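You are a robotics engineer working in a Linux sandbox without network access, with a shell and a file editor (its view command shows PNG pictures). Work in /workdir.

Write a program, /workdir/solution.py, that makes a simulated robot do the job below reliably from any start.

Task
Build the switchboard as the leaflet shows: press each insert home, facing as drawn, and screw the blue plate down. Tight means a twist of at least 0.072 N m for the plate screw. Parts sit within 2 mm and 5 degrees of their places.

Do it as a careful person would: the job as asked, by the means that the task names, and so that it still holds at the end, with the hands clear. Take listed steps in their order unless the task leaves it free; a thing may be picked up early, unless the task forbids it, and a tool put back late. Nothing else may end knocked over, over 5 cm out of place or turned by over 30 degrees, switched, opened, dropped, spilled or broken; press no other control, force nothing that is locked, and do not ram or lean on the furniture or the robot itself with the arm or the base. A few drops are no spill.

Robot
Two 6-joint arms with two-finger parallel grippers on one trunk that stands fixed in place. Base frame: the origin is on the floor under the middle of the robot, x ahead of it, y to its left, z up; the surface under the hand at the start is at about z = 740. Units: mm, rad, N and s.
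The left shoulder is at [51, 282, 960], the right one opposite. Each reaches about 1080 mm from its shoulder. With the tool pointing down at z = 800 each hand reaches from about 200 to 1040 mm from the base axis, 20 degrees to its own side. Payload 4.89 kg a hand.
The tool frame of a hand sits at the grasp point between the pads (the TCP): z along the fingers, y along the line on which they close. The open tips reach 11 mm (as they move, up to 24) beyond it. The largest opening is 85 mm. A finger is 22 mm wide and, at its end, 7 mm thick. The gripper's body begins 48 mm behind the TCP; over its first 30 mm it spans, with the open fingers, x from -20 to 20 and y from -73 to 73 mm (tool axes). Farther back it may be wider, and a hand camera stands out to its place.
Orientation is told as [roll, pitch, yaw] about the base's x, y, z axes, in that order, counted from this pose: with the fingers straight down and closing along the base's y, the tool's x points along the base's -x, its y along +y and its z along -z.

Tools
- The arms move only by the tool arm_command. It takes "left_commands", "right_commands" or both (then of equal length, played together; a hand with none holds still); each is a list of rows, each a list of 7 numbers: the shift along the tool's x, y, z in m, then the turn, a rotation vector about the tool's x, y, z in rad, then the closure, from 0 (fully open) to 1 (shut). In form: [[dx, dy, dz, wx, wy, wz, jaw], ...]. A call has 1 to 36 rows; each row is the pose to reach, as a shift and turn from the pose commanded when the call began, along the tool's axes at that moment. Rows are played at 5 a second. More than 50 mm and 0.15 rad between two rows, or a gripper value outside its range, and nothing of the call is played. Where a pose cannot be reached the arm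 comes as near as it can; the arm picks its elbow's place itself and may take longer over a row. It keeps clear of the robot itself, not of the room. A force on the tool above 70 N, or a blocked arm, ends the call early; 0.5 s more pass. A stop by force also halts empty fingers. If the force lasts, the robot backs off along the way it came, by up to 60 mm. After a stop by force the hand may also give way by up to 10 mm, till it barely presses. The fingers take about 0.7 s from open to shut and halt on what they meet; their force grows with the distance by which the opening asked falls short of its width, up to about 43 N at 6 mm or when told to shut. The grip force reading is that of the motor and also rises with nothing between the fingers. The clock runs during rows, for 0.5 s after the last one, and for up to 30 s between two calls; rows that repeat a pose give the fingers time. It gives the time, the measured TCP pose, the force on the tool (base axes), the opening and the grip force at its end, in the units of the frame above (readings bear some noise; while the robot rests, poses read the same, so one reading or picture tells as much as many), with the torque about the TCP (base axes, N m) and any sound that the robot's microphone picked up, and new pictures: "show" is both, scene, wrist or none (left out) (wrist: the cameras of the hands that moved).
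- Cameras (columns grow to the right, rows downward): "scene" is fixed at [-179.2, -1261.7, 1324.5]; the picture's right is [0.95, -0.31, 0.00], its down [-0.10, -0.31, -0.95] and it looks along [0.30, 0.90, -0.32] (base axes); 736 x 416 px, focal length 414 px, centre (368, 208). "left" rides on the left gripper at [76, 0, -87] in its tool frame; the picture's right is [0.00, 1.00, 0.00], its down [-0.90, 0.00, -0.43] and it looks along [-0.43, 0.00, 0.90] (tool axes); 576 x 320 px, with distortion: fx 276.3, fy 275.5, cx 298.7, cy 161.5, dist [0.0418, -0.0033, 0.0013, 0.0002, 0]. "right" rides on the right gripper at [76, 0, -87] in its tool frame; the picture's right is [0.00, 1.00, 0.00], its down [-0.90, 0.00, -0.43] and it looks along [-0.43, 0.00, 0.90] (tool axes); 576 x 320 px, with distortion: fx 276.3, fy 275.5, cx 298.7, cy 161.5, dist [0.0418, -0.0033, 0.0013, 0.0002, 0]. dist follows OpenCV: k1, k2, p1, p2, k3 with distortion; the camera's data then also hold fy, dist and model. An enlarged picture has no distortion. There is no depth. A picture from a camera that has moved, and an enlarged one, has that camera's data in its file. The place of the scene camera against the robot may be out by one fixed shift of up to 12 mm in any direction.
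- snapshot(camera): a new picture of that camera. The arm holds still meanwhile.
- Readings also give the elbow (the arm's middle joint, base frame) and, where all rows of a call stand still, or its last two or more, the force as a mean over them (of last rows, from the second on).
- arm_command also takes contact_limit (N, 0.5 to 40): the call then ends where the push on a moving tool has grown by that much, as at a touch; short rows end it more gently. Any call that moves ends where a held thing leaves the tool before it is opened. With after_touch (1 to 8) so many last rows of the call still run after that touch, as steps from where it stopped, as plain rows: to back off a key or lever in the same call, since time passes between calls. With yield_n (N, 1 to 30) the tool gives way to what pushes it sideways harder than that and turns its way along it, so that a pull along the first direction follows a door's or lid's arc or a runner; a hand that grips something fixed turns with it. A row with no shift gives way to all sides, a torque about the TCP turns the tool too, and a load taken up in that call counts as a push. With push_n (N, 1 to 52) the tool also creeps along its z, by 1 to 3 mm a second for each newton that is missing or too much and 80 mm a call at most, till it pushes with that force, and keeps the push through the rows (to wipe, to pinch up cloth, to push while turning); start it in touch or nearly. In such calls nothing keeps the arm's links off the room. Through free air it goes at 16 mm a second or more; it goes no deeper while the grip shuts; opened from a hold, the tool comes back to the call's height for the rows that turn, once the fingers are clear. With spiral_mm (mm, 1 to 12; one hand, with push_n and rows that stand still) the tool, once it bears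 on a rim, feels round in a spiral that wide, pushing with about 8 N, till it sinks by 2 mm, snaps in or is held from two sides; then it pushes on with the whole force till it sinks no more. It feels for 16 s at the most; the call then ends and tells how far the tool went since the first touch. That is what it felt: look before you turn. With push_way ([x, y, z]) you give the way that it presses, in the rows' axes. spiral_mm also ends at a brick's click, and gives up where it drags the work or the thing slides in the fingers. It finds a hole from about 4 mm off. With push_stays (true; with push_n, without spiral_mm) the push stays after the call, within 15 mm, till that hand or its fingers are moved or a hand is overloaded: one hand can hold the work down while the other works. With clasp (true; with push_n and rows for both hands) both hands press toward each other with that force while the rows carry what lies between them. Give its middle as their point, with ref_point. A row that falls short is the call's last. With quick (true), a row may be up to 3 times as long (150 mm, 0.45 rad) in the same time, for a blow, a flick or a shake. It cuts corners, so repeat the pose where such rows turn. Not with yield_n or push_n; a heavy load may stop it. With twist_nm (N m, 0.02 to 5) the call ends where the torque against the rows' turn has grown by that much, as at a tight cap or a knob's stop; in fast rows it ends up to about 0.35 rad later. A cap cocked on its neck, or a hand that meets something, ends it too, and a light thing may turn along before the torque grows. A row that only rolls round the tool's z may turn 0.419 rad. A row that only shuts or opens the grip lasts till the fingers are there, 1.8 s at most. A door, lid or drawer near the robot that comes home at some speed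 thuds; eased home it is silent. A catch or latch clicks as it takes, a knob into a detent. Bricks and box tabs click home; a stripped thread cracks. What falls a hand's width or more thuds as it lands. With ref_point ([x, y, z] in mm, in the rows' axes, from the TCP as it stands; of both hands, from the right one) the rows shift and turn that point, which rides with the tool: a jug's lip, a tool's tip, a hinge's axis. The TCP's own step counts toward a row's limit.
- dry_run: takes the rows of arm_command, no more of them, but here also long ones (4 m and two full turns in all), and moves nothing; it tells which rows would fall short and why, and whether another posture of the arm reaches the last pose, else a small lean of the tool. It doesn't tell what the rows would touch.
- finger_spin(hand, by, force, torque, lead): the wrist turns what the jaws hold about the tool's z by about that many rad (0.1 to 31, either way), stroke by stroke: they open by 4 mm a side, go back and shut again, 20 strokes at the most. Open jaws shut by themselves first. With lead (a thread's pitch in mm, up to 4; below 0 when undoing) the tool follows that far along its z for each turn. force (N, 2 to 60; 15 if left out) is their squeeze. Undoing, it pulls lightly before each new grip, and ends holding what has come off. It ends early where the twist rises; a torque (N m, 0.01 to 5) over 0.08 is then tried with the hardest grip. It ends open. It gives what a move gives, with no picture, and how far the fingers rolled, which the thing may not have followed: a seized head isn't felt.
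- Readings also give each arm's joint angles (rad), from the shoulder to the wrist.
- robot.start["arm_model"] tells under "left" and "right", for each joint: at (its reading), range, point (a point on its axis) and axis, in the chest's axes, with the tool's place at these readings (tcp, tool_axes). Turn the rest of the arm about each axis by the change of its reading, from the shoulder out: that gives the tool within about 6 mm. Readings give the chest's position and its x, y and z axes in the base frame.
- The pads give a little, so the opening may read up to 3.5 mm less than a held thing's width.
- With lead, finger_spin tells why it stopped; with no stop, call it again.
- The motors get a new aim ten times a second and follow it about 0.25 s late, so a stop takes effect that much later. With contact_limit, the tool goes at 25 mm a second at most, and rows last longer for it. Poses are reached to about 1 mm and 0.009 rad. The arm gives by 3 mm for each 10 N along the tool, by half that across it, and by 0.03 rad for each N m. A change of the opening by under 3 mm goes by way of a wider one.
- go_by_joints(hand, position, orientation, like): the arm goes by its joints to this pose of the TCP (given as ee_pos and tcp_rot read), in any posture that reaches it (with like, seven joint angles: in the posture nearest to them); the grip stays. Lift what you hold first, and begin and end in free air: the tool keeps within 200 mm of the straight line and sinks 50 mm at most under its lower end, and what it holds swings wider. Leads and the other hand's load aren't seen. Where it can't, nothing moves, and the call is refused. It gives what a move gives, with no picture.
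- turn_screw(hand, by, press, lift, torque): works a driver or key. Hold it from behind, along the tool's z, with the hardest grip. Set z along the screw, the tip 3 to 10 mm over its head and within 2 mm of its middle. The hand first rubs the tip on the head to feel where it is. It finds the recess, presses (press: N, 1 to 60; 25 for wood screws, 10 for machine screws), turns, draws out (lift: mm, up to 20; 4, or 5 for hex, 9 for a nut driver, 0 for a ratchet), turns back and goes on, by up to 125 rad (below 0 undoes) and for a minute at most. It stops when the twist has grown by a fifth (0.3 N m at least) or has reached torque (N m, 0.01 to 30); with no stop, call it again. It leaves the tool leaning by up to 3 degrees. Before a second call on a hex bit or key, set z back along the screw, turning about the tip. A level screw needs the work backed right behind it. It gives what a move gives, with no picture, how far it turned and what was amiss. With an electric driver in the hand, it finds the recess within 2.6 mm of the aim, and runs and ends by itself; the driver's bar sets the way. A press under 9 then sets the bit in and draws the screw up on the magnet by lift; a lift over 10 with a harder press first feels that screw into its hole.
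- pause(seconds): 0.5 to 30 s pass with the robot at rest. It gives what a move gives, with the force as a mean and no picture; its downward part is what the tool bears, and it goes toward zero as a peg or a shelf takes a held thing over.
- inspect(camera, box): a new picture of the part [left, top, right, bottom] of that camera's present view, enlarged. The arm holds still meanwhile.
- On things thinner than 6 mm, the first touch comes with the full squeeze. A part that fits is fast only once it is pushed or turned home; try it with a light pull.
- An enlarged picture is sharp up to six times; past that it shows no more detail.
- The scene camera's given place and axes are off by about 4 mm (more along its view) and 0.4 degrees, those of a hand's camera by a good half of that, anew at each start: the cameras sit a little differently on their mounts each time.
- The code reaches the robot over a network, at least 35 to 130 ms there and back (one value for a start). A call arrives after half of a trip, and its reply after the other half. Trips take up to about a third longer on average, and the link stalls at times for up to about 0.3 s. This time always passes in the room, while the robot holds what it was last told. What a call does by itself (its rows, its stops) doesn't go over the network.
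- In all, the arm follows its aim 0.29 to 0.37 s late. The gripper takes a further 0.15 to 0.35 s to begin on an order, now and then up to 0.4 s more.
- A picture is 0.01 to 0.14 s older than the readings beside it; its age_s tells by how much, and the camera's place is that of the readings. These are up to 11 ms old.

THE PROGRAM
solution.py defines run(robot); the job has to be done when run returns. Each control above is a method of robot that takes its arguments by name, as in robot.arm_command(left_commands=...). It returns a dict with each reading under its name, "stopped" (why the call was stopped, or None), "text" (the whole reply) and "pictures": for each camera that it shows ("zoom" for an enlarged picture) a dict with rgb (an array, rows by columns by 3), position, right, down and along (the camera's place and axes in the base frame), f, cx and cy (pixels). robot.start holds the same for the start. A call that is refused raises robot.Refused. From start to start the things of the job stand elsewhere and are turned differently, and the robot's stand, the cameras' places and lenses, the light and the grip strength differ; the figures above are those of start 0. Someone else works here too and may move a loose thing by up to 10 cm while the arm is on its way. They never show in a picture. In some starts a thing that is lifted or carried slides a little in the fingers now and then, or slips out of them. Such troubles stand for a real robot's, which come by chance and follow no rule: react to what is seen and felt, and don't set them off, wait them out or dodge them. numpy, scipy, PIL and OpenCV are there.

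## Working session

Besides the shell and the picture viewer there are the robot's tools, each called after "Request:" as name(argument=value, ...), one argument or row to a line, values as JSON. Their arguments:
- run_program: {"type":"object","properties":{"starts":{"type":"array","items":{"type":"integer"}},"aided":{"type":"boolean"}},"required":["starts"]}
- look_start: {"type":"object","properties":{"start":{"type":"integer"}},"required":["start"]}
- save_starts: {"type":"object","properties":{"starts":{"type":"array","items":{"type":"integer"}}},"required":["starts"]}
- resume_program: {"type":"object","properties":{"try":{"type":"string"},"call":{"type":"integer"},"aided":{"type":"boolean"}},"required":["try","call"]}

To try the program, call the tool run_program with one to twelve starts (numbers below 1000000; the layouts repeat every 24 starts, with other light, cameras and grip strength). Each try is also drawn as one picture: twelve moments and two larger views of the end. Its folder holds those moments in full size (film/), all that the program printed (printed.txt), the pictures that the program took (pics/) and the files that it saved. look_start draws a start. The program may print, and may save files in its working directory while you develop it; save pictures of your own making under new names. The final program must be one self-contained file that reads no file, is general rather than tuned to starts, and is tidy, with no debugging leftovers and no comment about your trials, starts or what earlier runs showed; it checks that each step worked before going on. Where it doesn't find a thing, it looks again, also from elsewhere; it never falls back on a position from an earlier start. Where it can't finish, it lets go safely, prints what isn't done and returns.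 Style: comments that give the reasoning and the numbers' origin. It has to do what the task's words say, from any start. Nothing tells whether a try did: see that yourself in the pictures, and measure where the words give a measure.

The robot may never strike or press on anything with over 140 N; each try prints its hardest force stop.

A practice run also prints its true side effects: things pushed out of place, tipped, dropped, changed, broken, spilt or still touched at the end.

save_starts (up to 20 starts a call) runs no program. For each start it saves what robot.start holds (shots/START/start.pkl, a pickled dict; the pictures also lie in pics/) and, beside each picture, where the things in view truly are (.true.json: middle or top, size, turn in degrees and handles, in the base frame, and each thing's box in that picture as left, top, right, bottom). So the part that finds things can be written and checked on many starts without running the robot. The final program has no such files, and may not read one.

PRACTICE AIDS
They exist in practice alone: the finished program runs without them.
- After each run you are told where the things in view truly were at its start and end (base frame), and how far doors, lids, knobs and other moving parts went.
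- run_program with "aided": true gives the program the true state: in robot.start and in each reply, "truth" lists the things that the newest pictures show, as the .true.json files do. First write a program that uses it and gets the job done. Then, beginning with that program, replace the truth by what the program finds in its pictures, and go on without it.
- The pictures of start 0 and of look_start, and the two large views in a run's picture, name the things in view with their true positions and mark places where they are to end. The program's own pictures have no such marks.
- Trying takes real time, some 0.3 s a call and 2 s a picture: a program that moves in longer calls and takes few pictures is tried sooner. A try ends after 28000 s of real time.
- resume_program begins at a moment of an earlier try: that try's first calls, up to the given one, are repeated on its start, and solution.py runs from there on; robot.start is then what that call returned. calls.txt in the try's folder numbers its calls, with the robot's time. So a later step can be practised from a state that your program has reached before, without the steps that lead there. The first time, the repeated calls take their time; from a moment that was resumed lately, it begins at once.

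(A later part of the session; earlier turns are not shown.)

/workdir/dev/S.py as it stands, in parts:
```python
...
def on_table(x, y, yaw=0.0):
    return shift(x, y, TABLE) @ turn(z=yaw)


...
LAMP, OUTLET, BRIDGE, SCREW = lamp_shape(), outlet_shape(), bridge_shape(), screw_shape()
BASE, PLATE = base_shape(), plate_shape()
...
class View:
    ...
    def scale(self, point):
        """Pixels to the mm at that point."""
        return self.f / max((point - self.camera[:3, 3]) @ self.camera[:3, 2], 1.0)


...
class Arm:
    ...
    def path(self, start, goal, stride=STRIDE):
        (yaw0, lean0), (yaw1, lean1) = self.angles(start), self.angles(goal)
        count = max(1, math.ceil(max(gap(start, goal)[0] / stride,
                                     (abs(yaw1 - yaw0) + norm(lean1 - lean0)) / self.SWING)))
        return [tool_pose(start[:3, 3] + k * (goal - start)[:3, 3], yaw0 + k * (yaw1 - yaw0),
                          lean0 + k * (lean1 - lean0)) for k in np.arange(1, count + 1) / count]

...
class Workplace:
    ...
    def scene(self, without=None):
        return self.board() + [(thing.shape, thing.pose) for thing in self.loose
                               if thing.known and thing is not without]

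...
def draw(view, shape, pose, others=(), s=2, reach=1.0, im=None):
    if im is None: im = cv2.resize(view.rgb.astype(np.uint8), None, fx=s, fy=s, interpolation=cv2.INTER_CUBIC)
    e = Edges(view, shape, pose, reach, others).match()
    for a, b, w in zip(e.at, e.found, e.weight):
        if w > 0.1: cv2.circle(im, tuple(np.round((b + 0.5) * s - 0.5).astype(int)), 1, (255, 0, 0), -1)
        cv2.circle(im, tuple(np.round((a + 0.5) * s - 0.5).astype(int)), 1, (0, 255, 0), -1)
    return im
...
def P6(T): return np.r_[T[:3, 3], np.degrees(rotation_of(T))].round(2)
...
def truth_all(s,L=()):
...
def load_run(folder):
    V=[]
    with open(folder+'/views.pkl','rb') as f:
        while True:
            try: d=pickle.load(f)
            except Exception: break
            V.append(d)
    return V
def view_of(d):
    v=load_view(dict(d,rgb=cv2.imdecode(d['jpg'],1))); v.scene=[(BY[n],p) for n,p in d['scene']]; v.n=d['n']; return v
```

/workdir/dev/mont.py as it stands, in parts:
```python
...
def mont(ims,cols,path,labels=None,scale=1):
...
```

View /workdir/runs/020_start0/film.png

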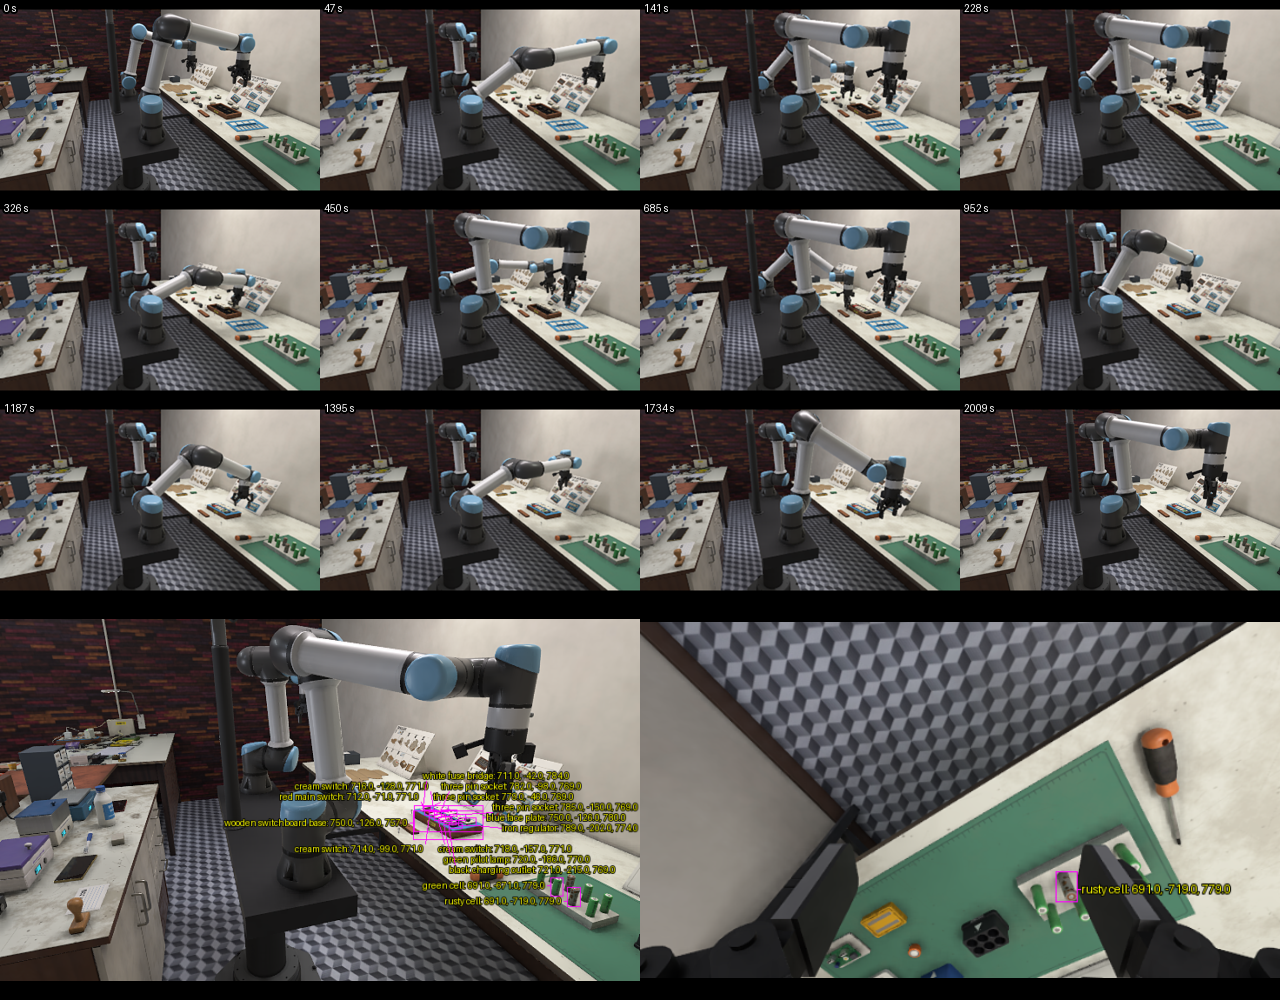

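```bash
cd /workdir && grep -n "install" runs/020_start0/out.txt | grep '>' | cut -c1-80; awk '/> faults/{f=1} f' runs/020_start0/out.txt | grep -v "^ *[0-9]* *rec.*g0\.[0-4]" | cut -c1-190 | head -150
```

```text
43:  160 > install socket [(-78.0 34.0 14.0 y-0.0 t0.0)]
90:  271 < install -> (-78.0 34.0 14.0 y-0.0 t0.0) 
91:  271 > install socket [(-26.0 34.0 14.0 y-0.0 t0.0)]
112:  301 < install -> (-26.0 34.0 14.0 y-0.0 t0.0) 
113:  301 > install socket [(26.0 34.0 14.0 y-0.0 t0.0)]
134:  347 < install -> (26.0 34.0 14.0 y-0.0 t0.0) 
135:  347 > install regulator [(78.0 34.0 14.0 y-0.0 t0.0)]
173:  437 < install -> (78.0 34.0 14.0 y-0.0 t0.0) 
174:  437 > install fuse base [(-87.0 -34.0 14.0 y-0.0 t0.0)]
195:  478 < install -> (-87.0 -34.0 14.0 y-0.0 t0.0) 
196:  478 > install main switch [(-58.0 -34.0 14.0 y-0.0 t0.0)]
217:  512 < install -> (-58.0 -34.0 14.0 y-0.0 t0.0) 
218:  512 > install cream switch [(-29.0 -34.0 14.0 y-0.0 t0.0)]
239:  546 < install -> (-29.0 -34.0 14.0 y-0.0 t0.0) 
240:  546 > install cream switch [(0.0 -34.0 14.0 y-0.0 t0.0)]
261:  580 < install -> (0.0 -34.0 14.0 y-0.0 t0.0) 
262:  580 > install cream switch [(29.0 -34.0 14.0 y-0.0 t0.0)]
283:  609 < install -> (29.0 -34.0 14.0 y-0.0 t0.0) 
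284:  609 > install pilot lamp [(58.0 -34.0 14.0 y-0.0 t0.0)]
305:  648 < install -> (58.0 -34.0 14.0 y-0.0 t0.0) 
306:  648 > install charging outlet [(87.0 -34.0 14.0 y-0.0 t0.0)]
327:  676 < install -> (87.0 -34.0 14.0 y-0.0 t0.0) 
328:  676 > install fuse bridge [(-87.0 -34.0 32.0 y-0.0 t0.0)]
349:  710 < install -> (-87.0 -34.0 32.0 y-0.0 t0.0) 
366:  720 > install plate [(0.0 0.0 34.0 y-0.0 t0.0)]
450:  918 < install -> (0.0 0.0 34.0 y-0.0 t0.0) 
451:  918 > install screw [(-114.0 -66.0 21.0 y-0.0 t0.0) (114.0 66.0 21.0 y-0.0
  710 > faults
  720     fit [v110 v111 v112] base (750.8 -125.4 739.6 y-86.8 t0.0) d [-0.3  0.1 -0. ] 0.2 g0.98
  720  < track_board [v110 v111 v112] -> True (750.8 -125.4 739.6 y-86.8 t0.0)
  720    fit [v110 v111 v112] socket (780.3 -45.5 753.6 y-86.8 t0.0) d [-0.1  0.1 -0.1] 0.1 g0.99
  720    fit [v110 v111 v112] socket (783.2 -97.5 753.7 y-87.2 t0.0) d [-0.1  0.1  0. ] 0.4 g0.93
  720    fit [v110 v111 v112] socket (786.0 -149.3 753.8 y-86.6 t0.0) d [-0.2  0.1  0.2] 0.2 g0.97
  720    fit [v110 v111 v112] regulator (789.1 -201.2 753.5 y-86.9 t0.0) d [-0.   0.1 -0.1] 0.1 g0.95
  720    fit [v110 v111 v112] fuse base (712.4 -39.8 753.7 y-87.0 t0.0) d [0.4 0.7 0. ] 0.2 g0.68
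  720    fit [v110 v111 v112] main switch (713.6 -69.3 754.1 y-86.7 t0.0) d [-0.   0.1  0.5] 0.1 g0.90
  720    fit [v110 v111 v112] cream switch (715.4 -98.2 754.0 y-86.6 t0.0) d [0.1 0.1 0.4] 0.2 g0.92
  720    fit [v110 v111 v112] cream switch (716.8 -127.2 753.6 y-86.9 t0.0) d [-0.1  0.1 -0.1] 0.1 g0.98
  720    fit [v110 v111 v112] cream switch (718.5 -156.2 754.0 y-87.2 t0.0) d [-0.   0.1  0.4] 0.5 g0.92
  720    fit [v110 v111 v112] pilot lamp (720.0 -185.1 753.7 y-86.6 t0.0) d [-0.1  0.1  0.1] 0.2 g0.98
  720    fit [v110 v111 v112] charging outlet (721.9 -214.1 753.9 y-86.7 t0.0) d [0.1 0.1 0.2] 0.0 g0.86
  720    fit [v110 v111 v112] fuse bridge (711.9 -40.3 771.4 y-86.4 t0.0) d [-0.1  0.1 -0.3] 0.4 g0.95
  720 < faults -> [] 
  720 > install plate [(0.0 0.0 34.0 y-0.0 t0.0)]
  720  < plan plate [(0.0 0.0 34.0 y-0.0 t0.0)] 0.00 -> Plan(0.47 right plate(763.3 -371.8 738.9 y-6.4 t0.0) w7 [763.3 -371.8 768.5 y-6 l0.00] seat(0.0 0.0 34.0 y-0.0 t0.0)) 
  720  > pick Plan(0.47 right plate(763.3 -371.8 738.9 y-6.4 t0.0) w7 [763.3 -371.8 768.5 y-6 l0.00] seat(0.0 0.0 34.0 y-0.0 t0.0))
  736     rec [v113] plate (764.2 -371.8 739.3 y-6.3 t0.0) d [0.9 0.1 0.3] 0.1 g0.95
  742   < servo (764.2 -371.8 768.8 y-6.3 t180.0) 0.60 0.02 -> None [0.2 0.2 0.5]
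  742     fit [v114] plate (764.0 -371.6 739.9 y-6.4 t0.0) d [-0.2  0.1  0.6] 0.0 g0.97
  742   < servo (764.0 -371.6 769.4 y-6.4 t180.0) 1.00 0.04 -> None [ 0.4  0.  -0.1]
  744   < grip 0 -> None [764.5 -371.6 769.3 y-6 l0.00] F[-0.7  0.2 -0.2] w7.9  
  744     fit [v115] plate (764.0 -371.5 739.9 y-6.4 t0.3) d [ 0.1  0.  -0. ] 0.1 g0.98
  745   < comes_up right -> True 
  745  > lay_plate right (0.0 0.0 34.0 y-0.0 t0.0)
  749      fit [v116] plate (751.6 -125.3 817.6 y-86.3 t0.3) d [-0.3 -0.3  0.1] 0.2 g0.91
  749      fit [v116] plate (751.6 -125.3 817.6 y-86.3 t0.3) d [-0.3 -0.3  4.1] 0.2 g0.91
  749   < check_hold right -> None [ 0.1 -0.2 29.3 -0.2  0.   0.1]
  749      fit [v117] base (750.9 -127.8 739.4 y-86.6 t0.0) d [ 0.1  0.  -0.2] 0.2 g0.79
  749   < track_board [v117] -> True (750.9 -127.8 739.4 y-86.6 t0.0)
  759   < servo (751.3 -127.8 826.7 y-86.5 t179.8) 0.40 0.00 8 -> None [-0.3 -0.1  0.2]
  766   < servo (751.3 -127.8 815.7 y-86.5 t179.8) 0.40 0.00 8 -> None [-0.4  0.   0.2]
  769   < push 6 10 -> None [751.0 -127.7 815.9 y-86 l0.00] F[ 1.4 -1.   5.3] w7.9  
  772      fit [v118] plate (750.7 -127.6 815.6 y-86.4 t0.3) d [ 0.   0.2 -2.6] 0.2 g0.94
  772      fit [v118] plate (750.7 -127.6 815.5 y-86.4 t0.3) d [0.  0.2 1.4] 0.2 g0.94
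  772   < check_hold right -> None [ 0.3 -0.1 31.8 -0.5 -0.   0.1]
  772      fit [v119] base (751.1 -129.6 739.5 y-86.5 t0.0) d [0.2 0.  0.1] 0.0 g0.79
  772   < track_board [v119] -> True (751.1 -129.6 739.5 y-86.5 t0.0)
  776   < servo (751.5 -129.9 829.3 y-86.4 t179.5) 0.40 0.00 8 -> None [ 0.1 -0.3 -0.3]
  785   < servo (751.5 -129.9 818.3 y-86.4 t179.5) 0.40 0.00 8 -> None [ 0.3 -0.1 -0.5]
  788   < push 6 10 -> None [752.0 -129.9 815.9 y-86 l0.01] F[ 0.1 -0.2  5.5] w7.9  
  790   < push 6 10 -> None [751.8 -129.7 815.8 y-86 l0.00] F[-0.1  0.   7. ] w7.9  
  793      fit [v120] plate (751.3 -129.4 819.0 y-86.3 t0.2) d [-0.2  0.2 -0.2] 0.2 g0.91
  793      fit [v120] plate (751.3 -129.4 819.0 y-86.3 t0.2) d [-0.3  0.2  3.8] 0.2 g0.91
  793   < check_hold right -> None [ 0.6 -0.3 32.  -0.4  0.2  0.1]
  793      fit [v121] base (751.2 -132.0 739.3 y-86.5 t0.0) d [ 0.1  0.  -0.2] 0.1 g0.79
  793   < track_board [v121] -> True (751.2 -132.0 739.3 y-86.5 t0.0)
  805   < servo (751.8 -132.4 829.3 y-86.4 t179.6) 0.40 0.00 8 -> None [ 0.7 -0.4 -0.5]
  815   < servo (751.8 -132.4 818.3 y-86.4 t179.6) 0.40 0.00 8 -> None [-0.4  0.   0.4]
  817   < push 6 10 -> None [751.4 -132.1 818.7 y-86 l0.01] F[ 0.5 -0.5  5.3] w7.9  
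  820      fit [v122] plate (751.3 -131.7 818.8 y-86.3 t2.2) d [-0.  -0.2  0.4] 2.1 g0.88
  820      fit [v122] plate (751.5 -131.7 818.7 y-86.3 t2.3) d [ 0.1 -0.2  4.3] 2.3 g0.83
  820   < check_hold right -> None [ 0.4 -0.6 31.6  1.6  1.   0.1]
  820      fit [v123] base (751.4 -133.8 739.2 y-86.5 t0.0) d [ 0.1  0.  -0.1] 0.0 g0.79
  820   < track_board [v123] -> True (751.4 -133.8 739.2 y-86.5 t0.0)
  826   < servo (751.1 -133.7 828.8 y-86.4 t178.1) 0.40 0.00 8 -> None [-0.1  0.4  0.4]
  835   < servo (751.1 -133.7 817.8 y-86.4 t178.1) 0.40 0.00 8 -> None [0.4 0.2 1.9]
  838   < push 6 10 -> None [750.6 -133.5 819.7 y-87 l0.03] F[0.8 0.2 5. ] w7.9  
  839  ! lay_plate it does not go down over the inserts
The plate: it does not go down over the inserts; trying again.
  839  > recover
  839   > set_down right (660.0 200.0 740.0 y30.0 t0.0)
  844       fit [v124] plate (657.4 200.3 794.9 y30.2 t4.2) d [-0.1  0.2  0.9] 4.2 g0.94
  844       fit [v124] plate (657.4 200.3 794.9 y30.2 t4.2) d [-0.1  0.2  4.9] 4.2 g0.94
  844    < check_hold right -> None [ 0.8 -0.5 30.7  2.4  5.1  0. ]
  847    < servo (658.8 198.3 773.6 y30.1 t174.3) 2 0.05 -> None [-0.4 -0.1  0.3]
  850    < push 3 10 -> None [658.1 197.4 770.6 y30 l0.10] F[-0.2  0.6  1. ] w7.9  
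  852    < push 3 10 -> None [658.2 197.6 770.6 y30 l0.10] F[-0.3 -0.6  0.4] w7.9  
  855    < push 3 10 -> None [658.3 197.6 770.5 y30 l0.10] F[-0.2 -0.1  4. ] w7.9  
  858    < grip 15.00 -> None [658.3 197.6 770.5 y30 l0.10] F[ 0.5 -0.1 -0.4] w15.2  
  861  < plan plate [(0.0 0.0 34.0 y-0.0 t0.0)] 0.00 -> Plan(0.18 right plate(659.6 199.4 740.0 y30.0 t0.0) w7 [659.6 199.4 769.6 y30 l0.00] seat(0.0 0.0 34.0 y-0.0 t0.0)) 
  861  > pick Plan(0.18 right plate(659.6 199.4 740.0 y30.0 t0.0) w7 [659.6 199.4 769.6 y30 l0.00] seat(0.0 0.0 34.0 y-0.0 t0.0))
  863     rec [v125] plate (659.4 199.4 739.8 y30.1 t0.0) d [-0.2 -0.1 -0.2] 0.1 g0.95
  867   < servo (659.4 199.4 769.4 y30.1 t180.0) 0.60 0.02 -> None [ 0.3 -0.1  0.6]
  867     fit [v126] plate (659.3 199.5 740.2 y30.1 t0.0) d [-0.1  0.2  0.4] 0.0 g0.97
  867   < servo (659.3 199.5 769.8 y30.1 t180.0) 1.00 0.04 -> None [ 0.4 -0.2  0.2]
  869   < grip 0 -> None [659.8 199.3 770.1 y30 l0.00] F[-0.2  0.6 -0.5] w7.8  
  869     fit [v127] plate (659.4 199.4 740.2 y30.2 t0.1) d [-0.1  0.3 -0. ] 0.2 g0.97
  871   < comes_up right -> True 
  871  > lay_plate right (0.0 0.0 34.0 y-0.0 t0.0)
  875      fit [v128] plate (750.7 -132.5 816.8 y-86.0 t0.3) d [-0.6  0.7  0.1] 0.3 g0.89
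  875      fit [v128] plate (750.7 -132.5 816.8 y-86.0 t0.3) d [-0.6  0.7  4. ] 0.3 g0.89
  875   < check_hold right -> None [ 1.  -0.2 29.9 -0.1  0.3  0.1]
  875      fit [v129] base (750.9 -130.2 739.4 y-86.5 t0.0) d [ 0.1 -0.   0.2] 0.0 g0.53
  875   < track_board [v129] -> True (750.9 -130.2 739.4 y-86.5 t0.0)
  887   < servo (751.2 -131.0 827.2 y-86.4 t179.7) 0.40 0.00 8 -> None [0.5 0.1 0.4]
  896   < servo (751.2 -131.0 816.2 y-86.4 t179.7) 0.40 0.00 8 -> None [0.1 0.  0.5]
  898   < push 6 10 -> None [751.4 -130.9 816.7 y-86 l0.01] F[-0.4  0.7  4.3] w7.8  
  901      fit [v130] plate (749.9 -130.0 817.5 y-86.4 t2.4) d [-0.8 -0.1  0.1] 2.5 g0.87
  901      fit [v130] plate (749.9 -130.0 817.4 y-86.4 t2.4) d [-0.8 -0.1  4.1] 2.5 g0.87
  901   < check_hold right -> None [ 1.  -1.2 29.7  2.3  0.5  0. ]
  901      fit [v131] base (750.4 -126.6 739.5 y-86.5 t0.0) d [0.1 0.  0.1] 0.0 g0.56
  901   < track_board [v131] -> True (750.4 -126.6 739.5 y-86.5 t0.0)
  906   < servo (750.4 -127.3 827.2 y-86.4 t177.6) 0.40 0.00 8 -> None [-0.3  0.2 -0.4]
  909   < servo (750.4 -127.3 816.2 y-86.4 t177.6) 0.40 0.00 8 -> None [-0.1 -0.3  0.2]
  912   < push 6 10 -> None [750.5 -127.6 803.7 y-86 l0.04] F[0.3 1.3 4.3] w7.8  
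  914   < push 6 10 -> None [750.4 -127.6 803.7 y-86 l0.04] F[ 0.7 -1.4  5.5] w7.8  
  917   < grip 10.50 -> None [750.5 -127.5 803.8 y-86 l0.04] F[ 2.3 -0.9  3.1] w9.7  
  918 < install -> (0.0 0.0 34.0 y-0.0 t0.0) 
  918 > install screw [(-114.0 -66.0 21.0 y-0.0 t0.0) (114.0 66.0 21.0 y-0.0 t0.0) (114.0 -66.0 21.0 y-0.0 t0.0) (-114.0 66.0 21.0 y-0.0 t0.0)]
  918  > seek screw(752.2 -128.1 740.0 y-86.2 t0.0)
  930      fit [v132 v133 v134] plate (750.1 -126.2 773.2 y-86.4 t0.0) d [ 0.3 -0.2 -0.3] 0.0 g0.79
  930   < track_board [v132 v133 v134] -> True (750.1 -126.2 739.2 y-86.4 t0.0)
  930      rec [v132 v133 v134] screw (694.4 -229.1 769.1 y-107.3 t108.3) d [-1.   2.3 -0. ] 6.5 g0.60
  930   < guesses [v132 v133 v134] screw [ 752.2 -128.1  740. ] -> [] 
  956      fit [v135 v136 v137] plate (750.1 -126.2 773.3 y-86.5 t0.0) d [ 0.  -0.1  0.1] 0.0 g0.80
  956   < track_board [v135 v136 v137] -> True (750.1 -126.2 739.3 y-86.5 t0.0)
  956      rec [v135 v136 v137] screw (718.2 -255.7 742.2 y-171.5 t81.4) d [0.4 1.8 0. ] 1.5 g0.58
  956   < guesses [v135 v136 v137] screw [ 752.2 -128.1  740. ] -> [] 
  984      fit [v138 v139 v140] plate (750.5 -126.0 773.3 y-86.5 t0.0) d [-0.2 -0.4  0. ] 0.0 g0.86
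  984   < track_board [v138 v139 v140] -> True (750.5 -126.0 739.3 y-86.5 t0.0)
  984      rec [v138 v139 v140] screw (597.7 -311.8 740.0 y-0.0 t0.0) d [-7.   1.5 -0. ] 0.0 g0.76
  984   < guesses [v138 v139 v140] screw [ 752.2 -348.1  740. ] -> [(734.9 -256.4 741.0 y179.7 t91.1) (735.0 -256.4 741.1 y176.6 t91.6)] 
 1015   < measure screw(740.4 -240.1 747.9 y-153.2 t89.4) -> 0.00 
 1032      fit [v145 v146 v147] plate (750.6 -126.3 773.4 y-86.4 t0.0) d [0.1 0.3 0.1] 0.1 g0.83
 1032   < track_board [v145 v146 v147] -> True (750.6 -126.3 739.4 y-86.4 t0.0)
 1032      rec [v145 v146 v147] screw (647.6 -157.4 740.0 y-0.0 t0.0) d [3.7 4.3 0. ] 0.0 g0.75
 1032   < guesses [v145 v146 v147] screw [ 532.2 -128.1  740. ] -> [] 
 1054      fit [v148 v149 v150] plate (750.3 -125.9 773.5 y-86.3 t0.0) d [0.4 0.4 0. ] 0.1 g0.69
 1054   < track_board [v148 v149 v150] -> True (750.3 -125.9 739.5 y-86.3 t0.0)
 1054   < guesses [v148 v149 v150] screw [ 972.2 -128.1  740. ] -> [(988.7 -9.0 746.0 y92.7 t80.9) (988.3 -8.6 745.7 y88.2 t83.2) (979.5 -5.4 757.4 y34.5 t89.0) (993.5 22.0 742.5 y-91.4 t83.
 1070   < measure screw(985.7 -13.9 746.0 y105.5 t80.9) -> 0.12 
 1079   < measure screw(978.2 -5.6 759.8 y36.0 t104.6) -> 0.20 
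 1086   < measure screw(988.7 22.0 742.5 y-86.1 t83.1) -> 0.09 
 1098      fit [v155 v156 v157] plate (749.8 -126.6 773.4 y-86.4 t0.0) d [ 0.  -0.1 -0.1] 0.2 g0.76
 1098   < track_board [v155 v156 v157] -> True (749.8 -126.6 739.4 y-86.4 t0.0)
 1098      rec [v155 v156 v157] screw (727.5 -40.3 788.5 y-139.3 t143.7) d [-3.  -1.1 -4.3] 8.2 g0.60
 1098      rec [v155 v156 v157] screw (730.4 -42.2 793.4 y-112.8 t151.7) d [ 0.1 -0.3 -1.2] 18.4 g0.60
 1098   < guesses [v155 v156 v157] screw [752.2  91.9 740. ] -> [] 
 1127      fit [v158 v159 v160] plate (750.4 -126.5 773.6 y-86.5 t0.0) d [0.1 0.1 0.2] 0.0 g0.89
 1127   < track_board [v158 v159 v160] -> True (750.4 -126.5 739.6 y-86.5 t0.0)
 1127      rec [v158 v159 v160] screw (597.9 -312.0 740.0 y-0.0 t0.0) d [ 0.8  1.3 -0. ] 0.0 g0.55
 1127   < guesses [v158 v159 v160] screw [ 532.2 -348.1  740. ] -> [] 
 1147      fit [v161 v162 v163] plate (749.3 -126.6 773.6 y-85.7 t0.0) d [-1.2 -1.3  0. ] 0.8 g0.52
 1147   < track_board [v161 v162 v163] -> True (749.3 -126.6 739.6 y-85.7 t0.0)
 1147   < guesses [v161 v162 v163] screw [ 972.2 -348.1  740. ] -> [(824.9 -240.6 734.0 y-156.1 t89.7) (831.0 -241.4 745.6 y-155.1 t90.9)] 
 1177      rec [v164 v165 v166 v167] screw (831.2 -234.9 737.2 y-160.1 t92.2) d [5.9 6.7 2.7] 6.7 g0.54
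 1177   < measure screw(831.2 -234.9 737.2 y-160.1 t92.2) -> 0.54 
 1199   < measure screw(827.6 -240.9 744.0 y-155.2 t86.3) -> 0.23 
 1199  > seek screw(752.2 -128.1 740.0 y-86.2 t0.0)
 1217      fit [v172 v173 v174] plate (750.2 -126.3 773.5 y-86.4 t0.0) d [-0.2  0.3 -0.1] 0.4 g0.81
 1217   < track_board [v172 v173 v174] -> True (750.2 -126.3 739.5 y-86.4 t0.0)
 1217      rec [v172 v173 v174] screw (716.6 -254.8 742.2 y-171.0 t81.4) d [-1.1  1.4  0. ] 1.0 g0.66
 1217      rec [v172 v173 v174] screw (695.2 -243.0 765.6 y-28.8 t87.4) d [1.8 1.2 0. ] 14.3 g0.64
 1217   < guesses [v172 v173 v174] screw [ 752.2 -128.1  740. ] -> [(716.6 -254.8 742.2 y-171.0 t81.4) (695.2 -243.0 765.6 y-28.8 t87.4) (687.9 -247.7 766.6 y-11.5 t87.3)] 
 1248   < measure screw(714.3 -241.3 742.2 y-156.9 t81.4) -> 0.00 
 1269   < measure screw(689.1 -234.8 765.6 y-37.4 t87.4) -> 0.00 
 1290   < measure screw(686.4 -250.4 766.6 y-0.1 t87.3) -> 0.00 
```

```bash
cd /workdir && cat > dev/v1.py <<'E'
import sys; sys.path.insert(0,'dev')
from S import *
from mont import mont
# usage: v1.py folder out cols scale n...
V=load_run(sys.argv[1]); ns=[int(a) for a in sys.argv[5:]]
ims=[cv2.imdecode(V[n]['jpg'],1) for n in ns]
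print([i.shape for i in ims])
mont(ims,int(sys.argv[3]),sys.argv[2],['v%d'%n for n in ns],float(sys.argv[4]))
E
cat dev/mont.py; python3 - <<'E'
import sys; sys.path.insert(0,'dev')
from S import *
for s in range(24):
    T=truth_all(s); b=[p for a,p in T if a is BASE][0]
    print(s,P6(b)[[0,1,5]],[tuple(p[:2,3].round()) for a,p in T if a is SCREW])
E
python3 dev/v1.py runs/020_start0 /tmp/a.png 2 0.8 6 7 8 9 15 16 17 18
```

```text
import numpy as np, cv2
def mont(ims,cols,path,labels=None,scale=1):
    ims=[i if i.ndim==3 else np.dstack([i]*3) for i in ims]
    if scale!=1: ims=[cv2.resize(np.ascontiguousarray(i),None,fx=scale,fy=scale,interpolation=cv2.INTER_AREA if scale<1 else cv2.INTER_CUBIC) for i in ims]
    h=max(i.shape[0] for i in ims); w=max(i.shape[1] for i in ims)
    W=np.zeros((h*((len(ims)+cols-1)//cols),w*cols,3),np.uint8)
    for k,im in enumerate(ims):
        W[k//cols*h:k//cols*h+im.shape[0],k%cols*w:k%cols*w+im.shape[1]]=np.clip(im,0,255)
        if labels: cv2.putText(W,str(labels[k]),(k%cols*w+3,k//cols*h+14),0,0.45,(255,0,255),1)
    cv2.imwrite(path,W[...,::-1])
0 [ 752. -128.  -86.] [(np.float64(598.0), np.float64(-312.0)), (np.float64(684.0), np.float64(27.0))]
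1 [ 592. -133.  -91.] [(np.float64(598.0), np.float64(-277.0)), (np.float64(512.0), np.float64(82.0))]
2 [789.  -3.  88.] [(np.float64(982.0), np.float64(144.0)), (np.float64(827.0), np.float64(158.0))]
3 [842. -77. -92.] [(np.float64(703.0), np.float64(228.0)), (np.float64(850.0), np.float64(250.0))]
4 [582. -95. -93.] [(np.float64(578.0), np.float64(137.0))]
5 [805. -52. -98.] [(np.float64(742.0), np.float64(139.0)), (np.float64(953.0), np.float64(-45.0))]
6 [ 784. -143.  -97.] [(np.float64(568.0), np.float64(-102.0)), (np.float64(589.0), np.float64(10.0))]
7 [ 820. -154.   88.] [(np.float64(717.0), np.float64(-172.0)), (np.float64(939.0), np.float64(114.0))]
8 [ 685. -190.  -91.] [(np.float64(579.0), np.float64(-192.0)), (np.float64(790.0), np.float64(20.0))]
9 [ 758.   -5. -100.] [(np.float64(955.0), np.float64(63.0)), (np.float64(629.0), np.float64(-121.0))]
10 [ 727. -125.  -97.] [(np.float64(639.0), np.float64(58.0)), (np.float64(886.0), np.float64(-131.0))]
11 [822. -34. -92.] [(np.float64(668.0), np.float64(230.0)), (np.float64(797.0), np.float64(314.0)), (np.float64(856.0), np.float64(111.0))]
12 [798. -90. -87.] [(np.float64(931.0), np.float64(-164.0)), (np.float64(735.0), np.float64(71.0))]
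13 [ 713. -236.  -92.] [(np.float64(571.0), np.float64(132.0)), (np.float64(606.0), np.float64(-296.0))]
14 [ 874. -199.  -60.] [(np.float64(870.0), np.float64(-24.0)), (np.float64(630.0), np.float64(-108.0))]
15 [743. -17. -89.] [(np.float64(620.0), np.float64(-176.0)), (np.float64(520.0), np.float64(83.0))]
16 [829. -56. -97.] [(np.float64(627.0), np.float64(-83.0)), (np.float64(714.0), np.float64(-178.0))]
17 [ 807. -100.  -85.] [(np.float64(778.0), np.float64(199.0)), (np.float64(622.0), np.float64(-74.0))]
18 [795. -76. -88.] [(np.float64(749.0), np.float64(191.0)), (np.float64(714.0), np.float64(222.0))]
19 [570.  30. -98.] [(np.float64(648.0), np.float64(-191.0)), (np.float64(591.0), np.float64(-241.0))]
20 [ 905. -203. -162.] [(np.float64(911.0), np.float64(84.0)), (np.float64(739.0), np.float64(22.0))]
21 [708. -53. -88.] [(np.float64(834.0), np.float64(68.0)), (np.float64(751.0), np.float64(158.0))]
22 [ 840. -107.  -85.] [(np.float64(745.0), np.float64(209.0)), (np.float64(615.0), np.float64(37.0))]
23 [ 761. -198.  -97.] [(np.float64(597.0), np.float64(-312.0)), (np.float64(574.0), np.float64(-150.0))]
[(320, 576, 3), (320, 576, 3), (320, 576, 3), (320, 576, 3), (320, 576, 3), (320, 576, 3), (320, 576, 3), (320, 576, 3)]
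```

View /tmp/a.png

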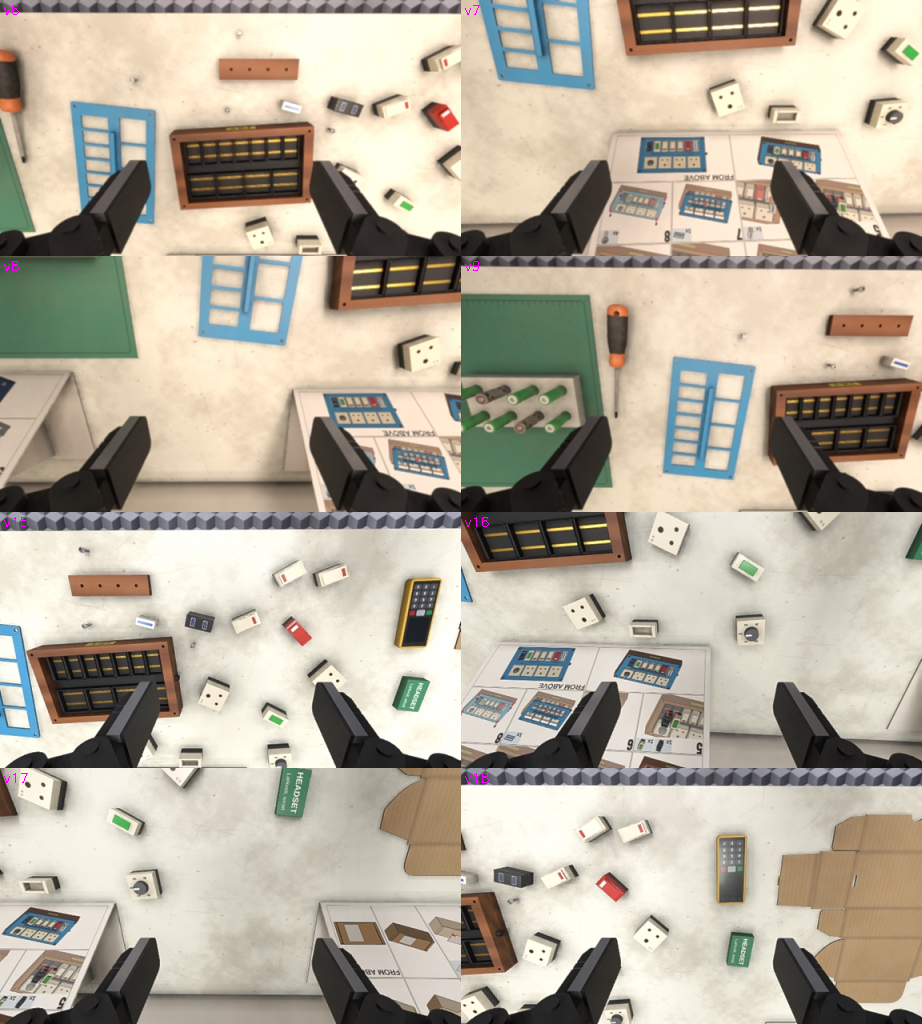

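```bash
cd /workdir && cat > dev/v2.py <<'E'
import sys; sys.path.insert(0,'dev')
from S import *
from mont import mont
V=load_run('runs/020_start0')
ims=[]
for ns,p in (((19,20),on_table(648.4,-156.8)),((21,22),on_table(684.6,28.3))):
    for n in ns:
        v=view_of(V[n]); print(v.rgb.shape,v.scale(p[:3,3])); ims.append(draw(v,SCREW,p,s=1))
for n in 164,165,166,167: ims.append(view_of(V[n]).rgb)
mont(ims,4,'/tmp/a.png',None,0.7)
ims=[]
for n in 117,119,129,131:
    v=view_of(V[n]); ld=V[n]['load']; v.blinds.append((PLATE,v.tool@ld[1])); ims.append(draw(v,BASE,v.scene[0][1],v.scene[1:],s=1.5))
mont(ims,2,'/tmp/b.png',None,1)
E
python3 dev/v2.py
```

```text
(320, 576, 3) 5.512498291868813
(320, 576, 3) 5.429213719859279
(320, 576, 3) 5.30159935282624
(320, 576, 3) 5.3374682786757015
```

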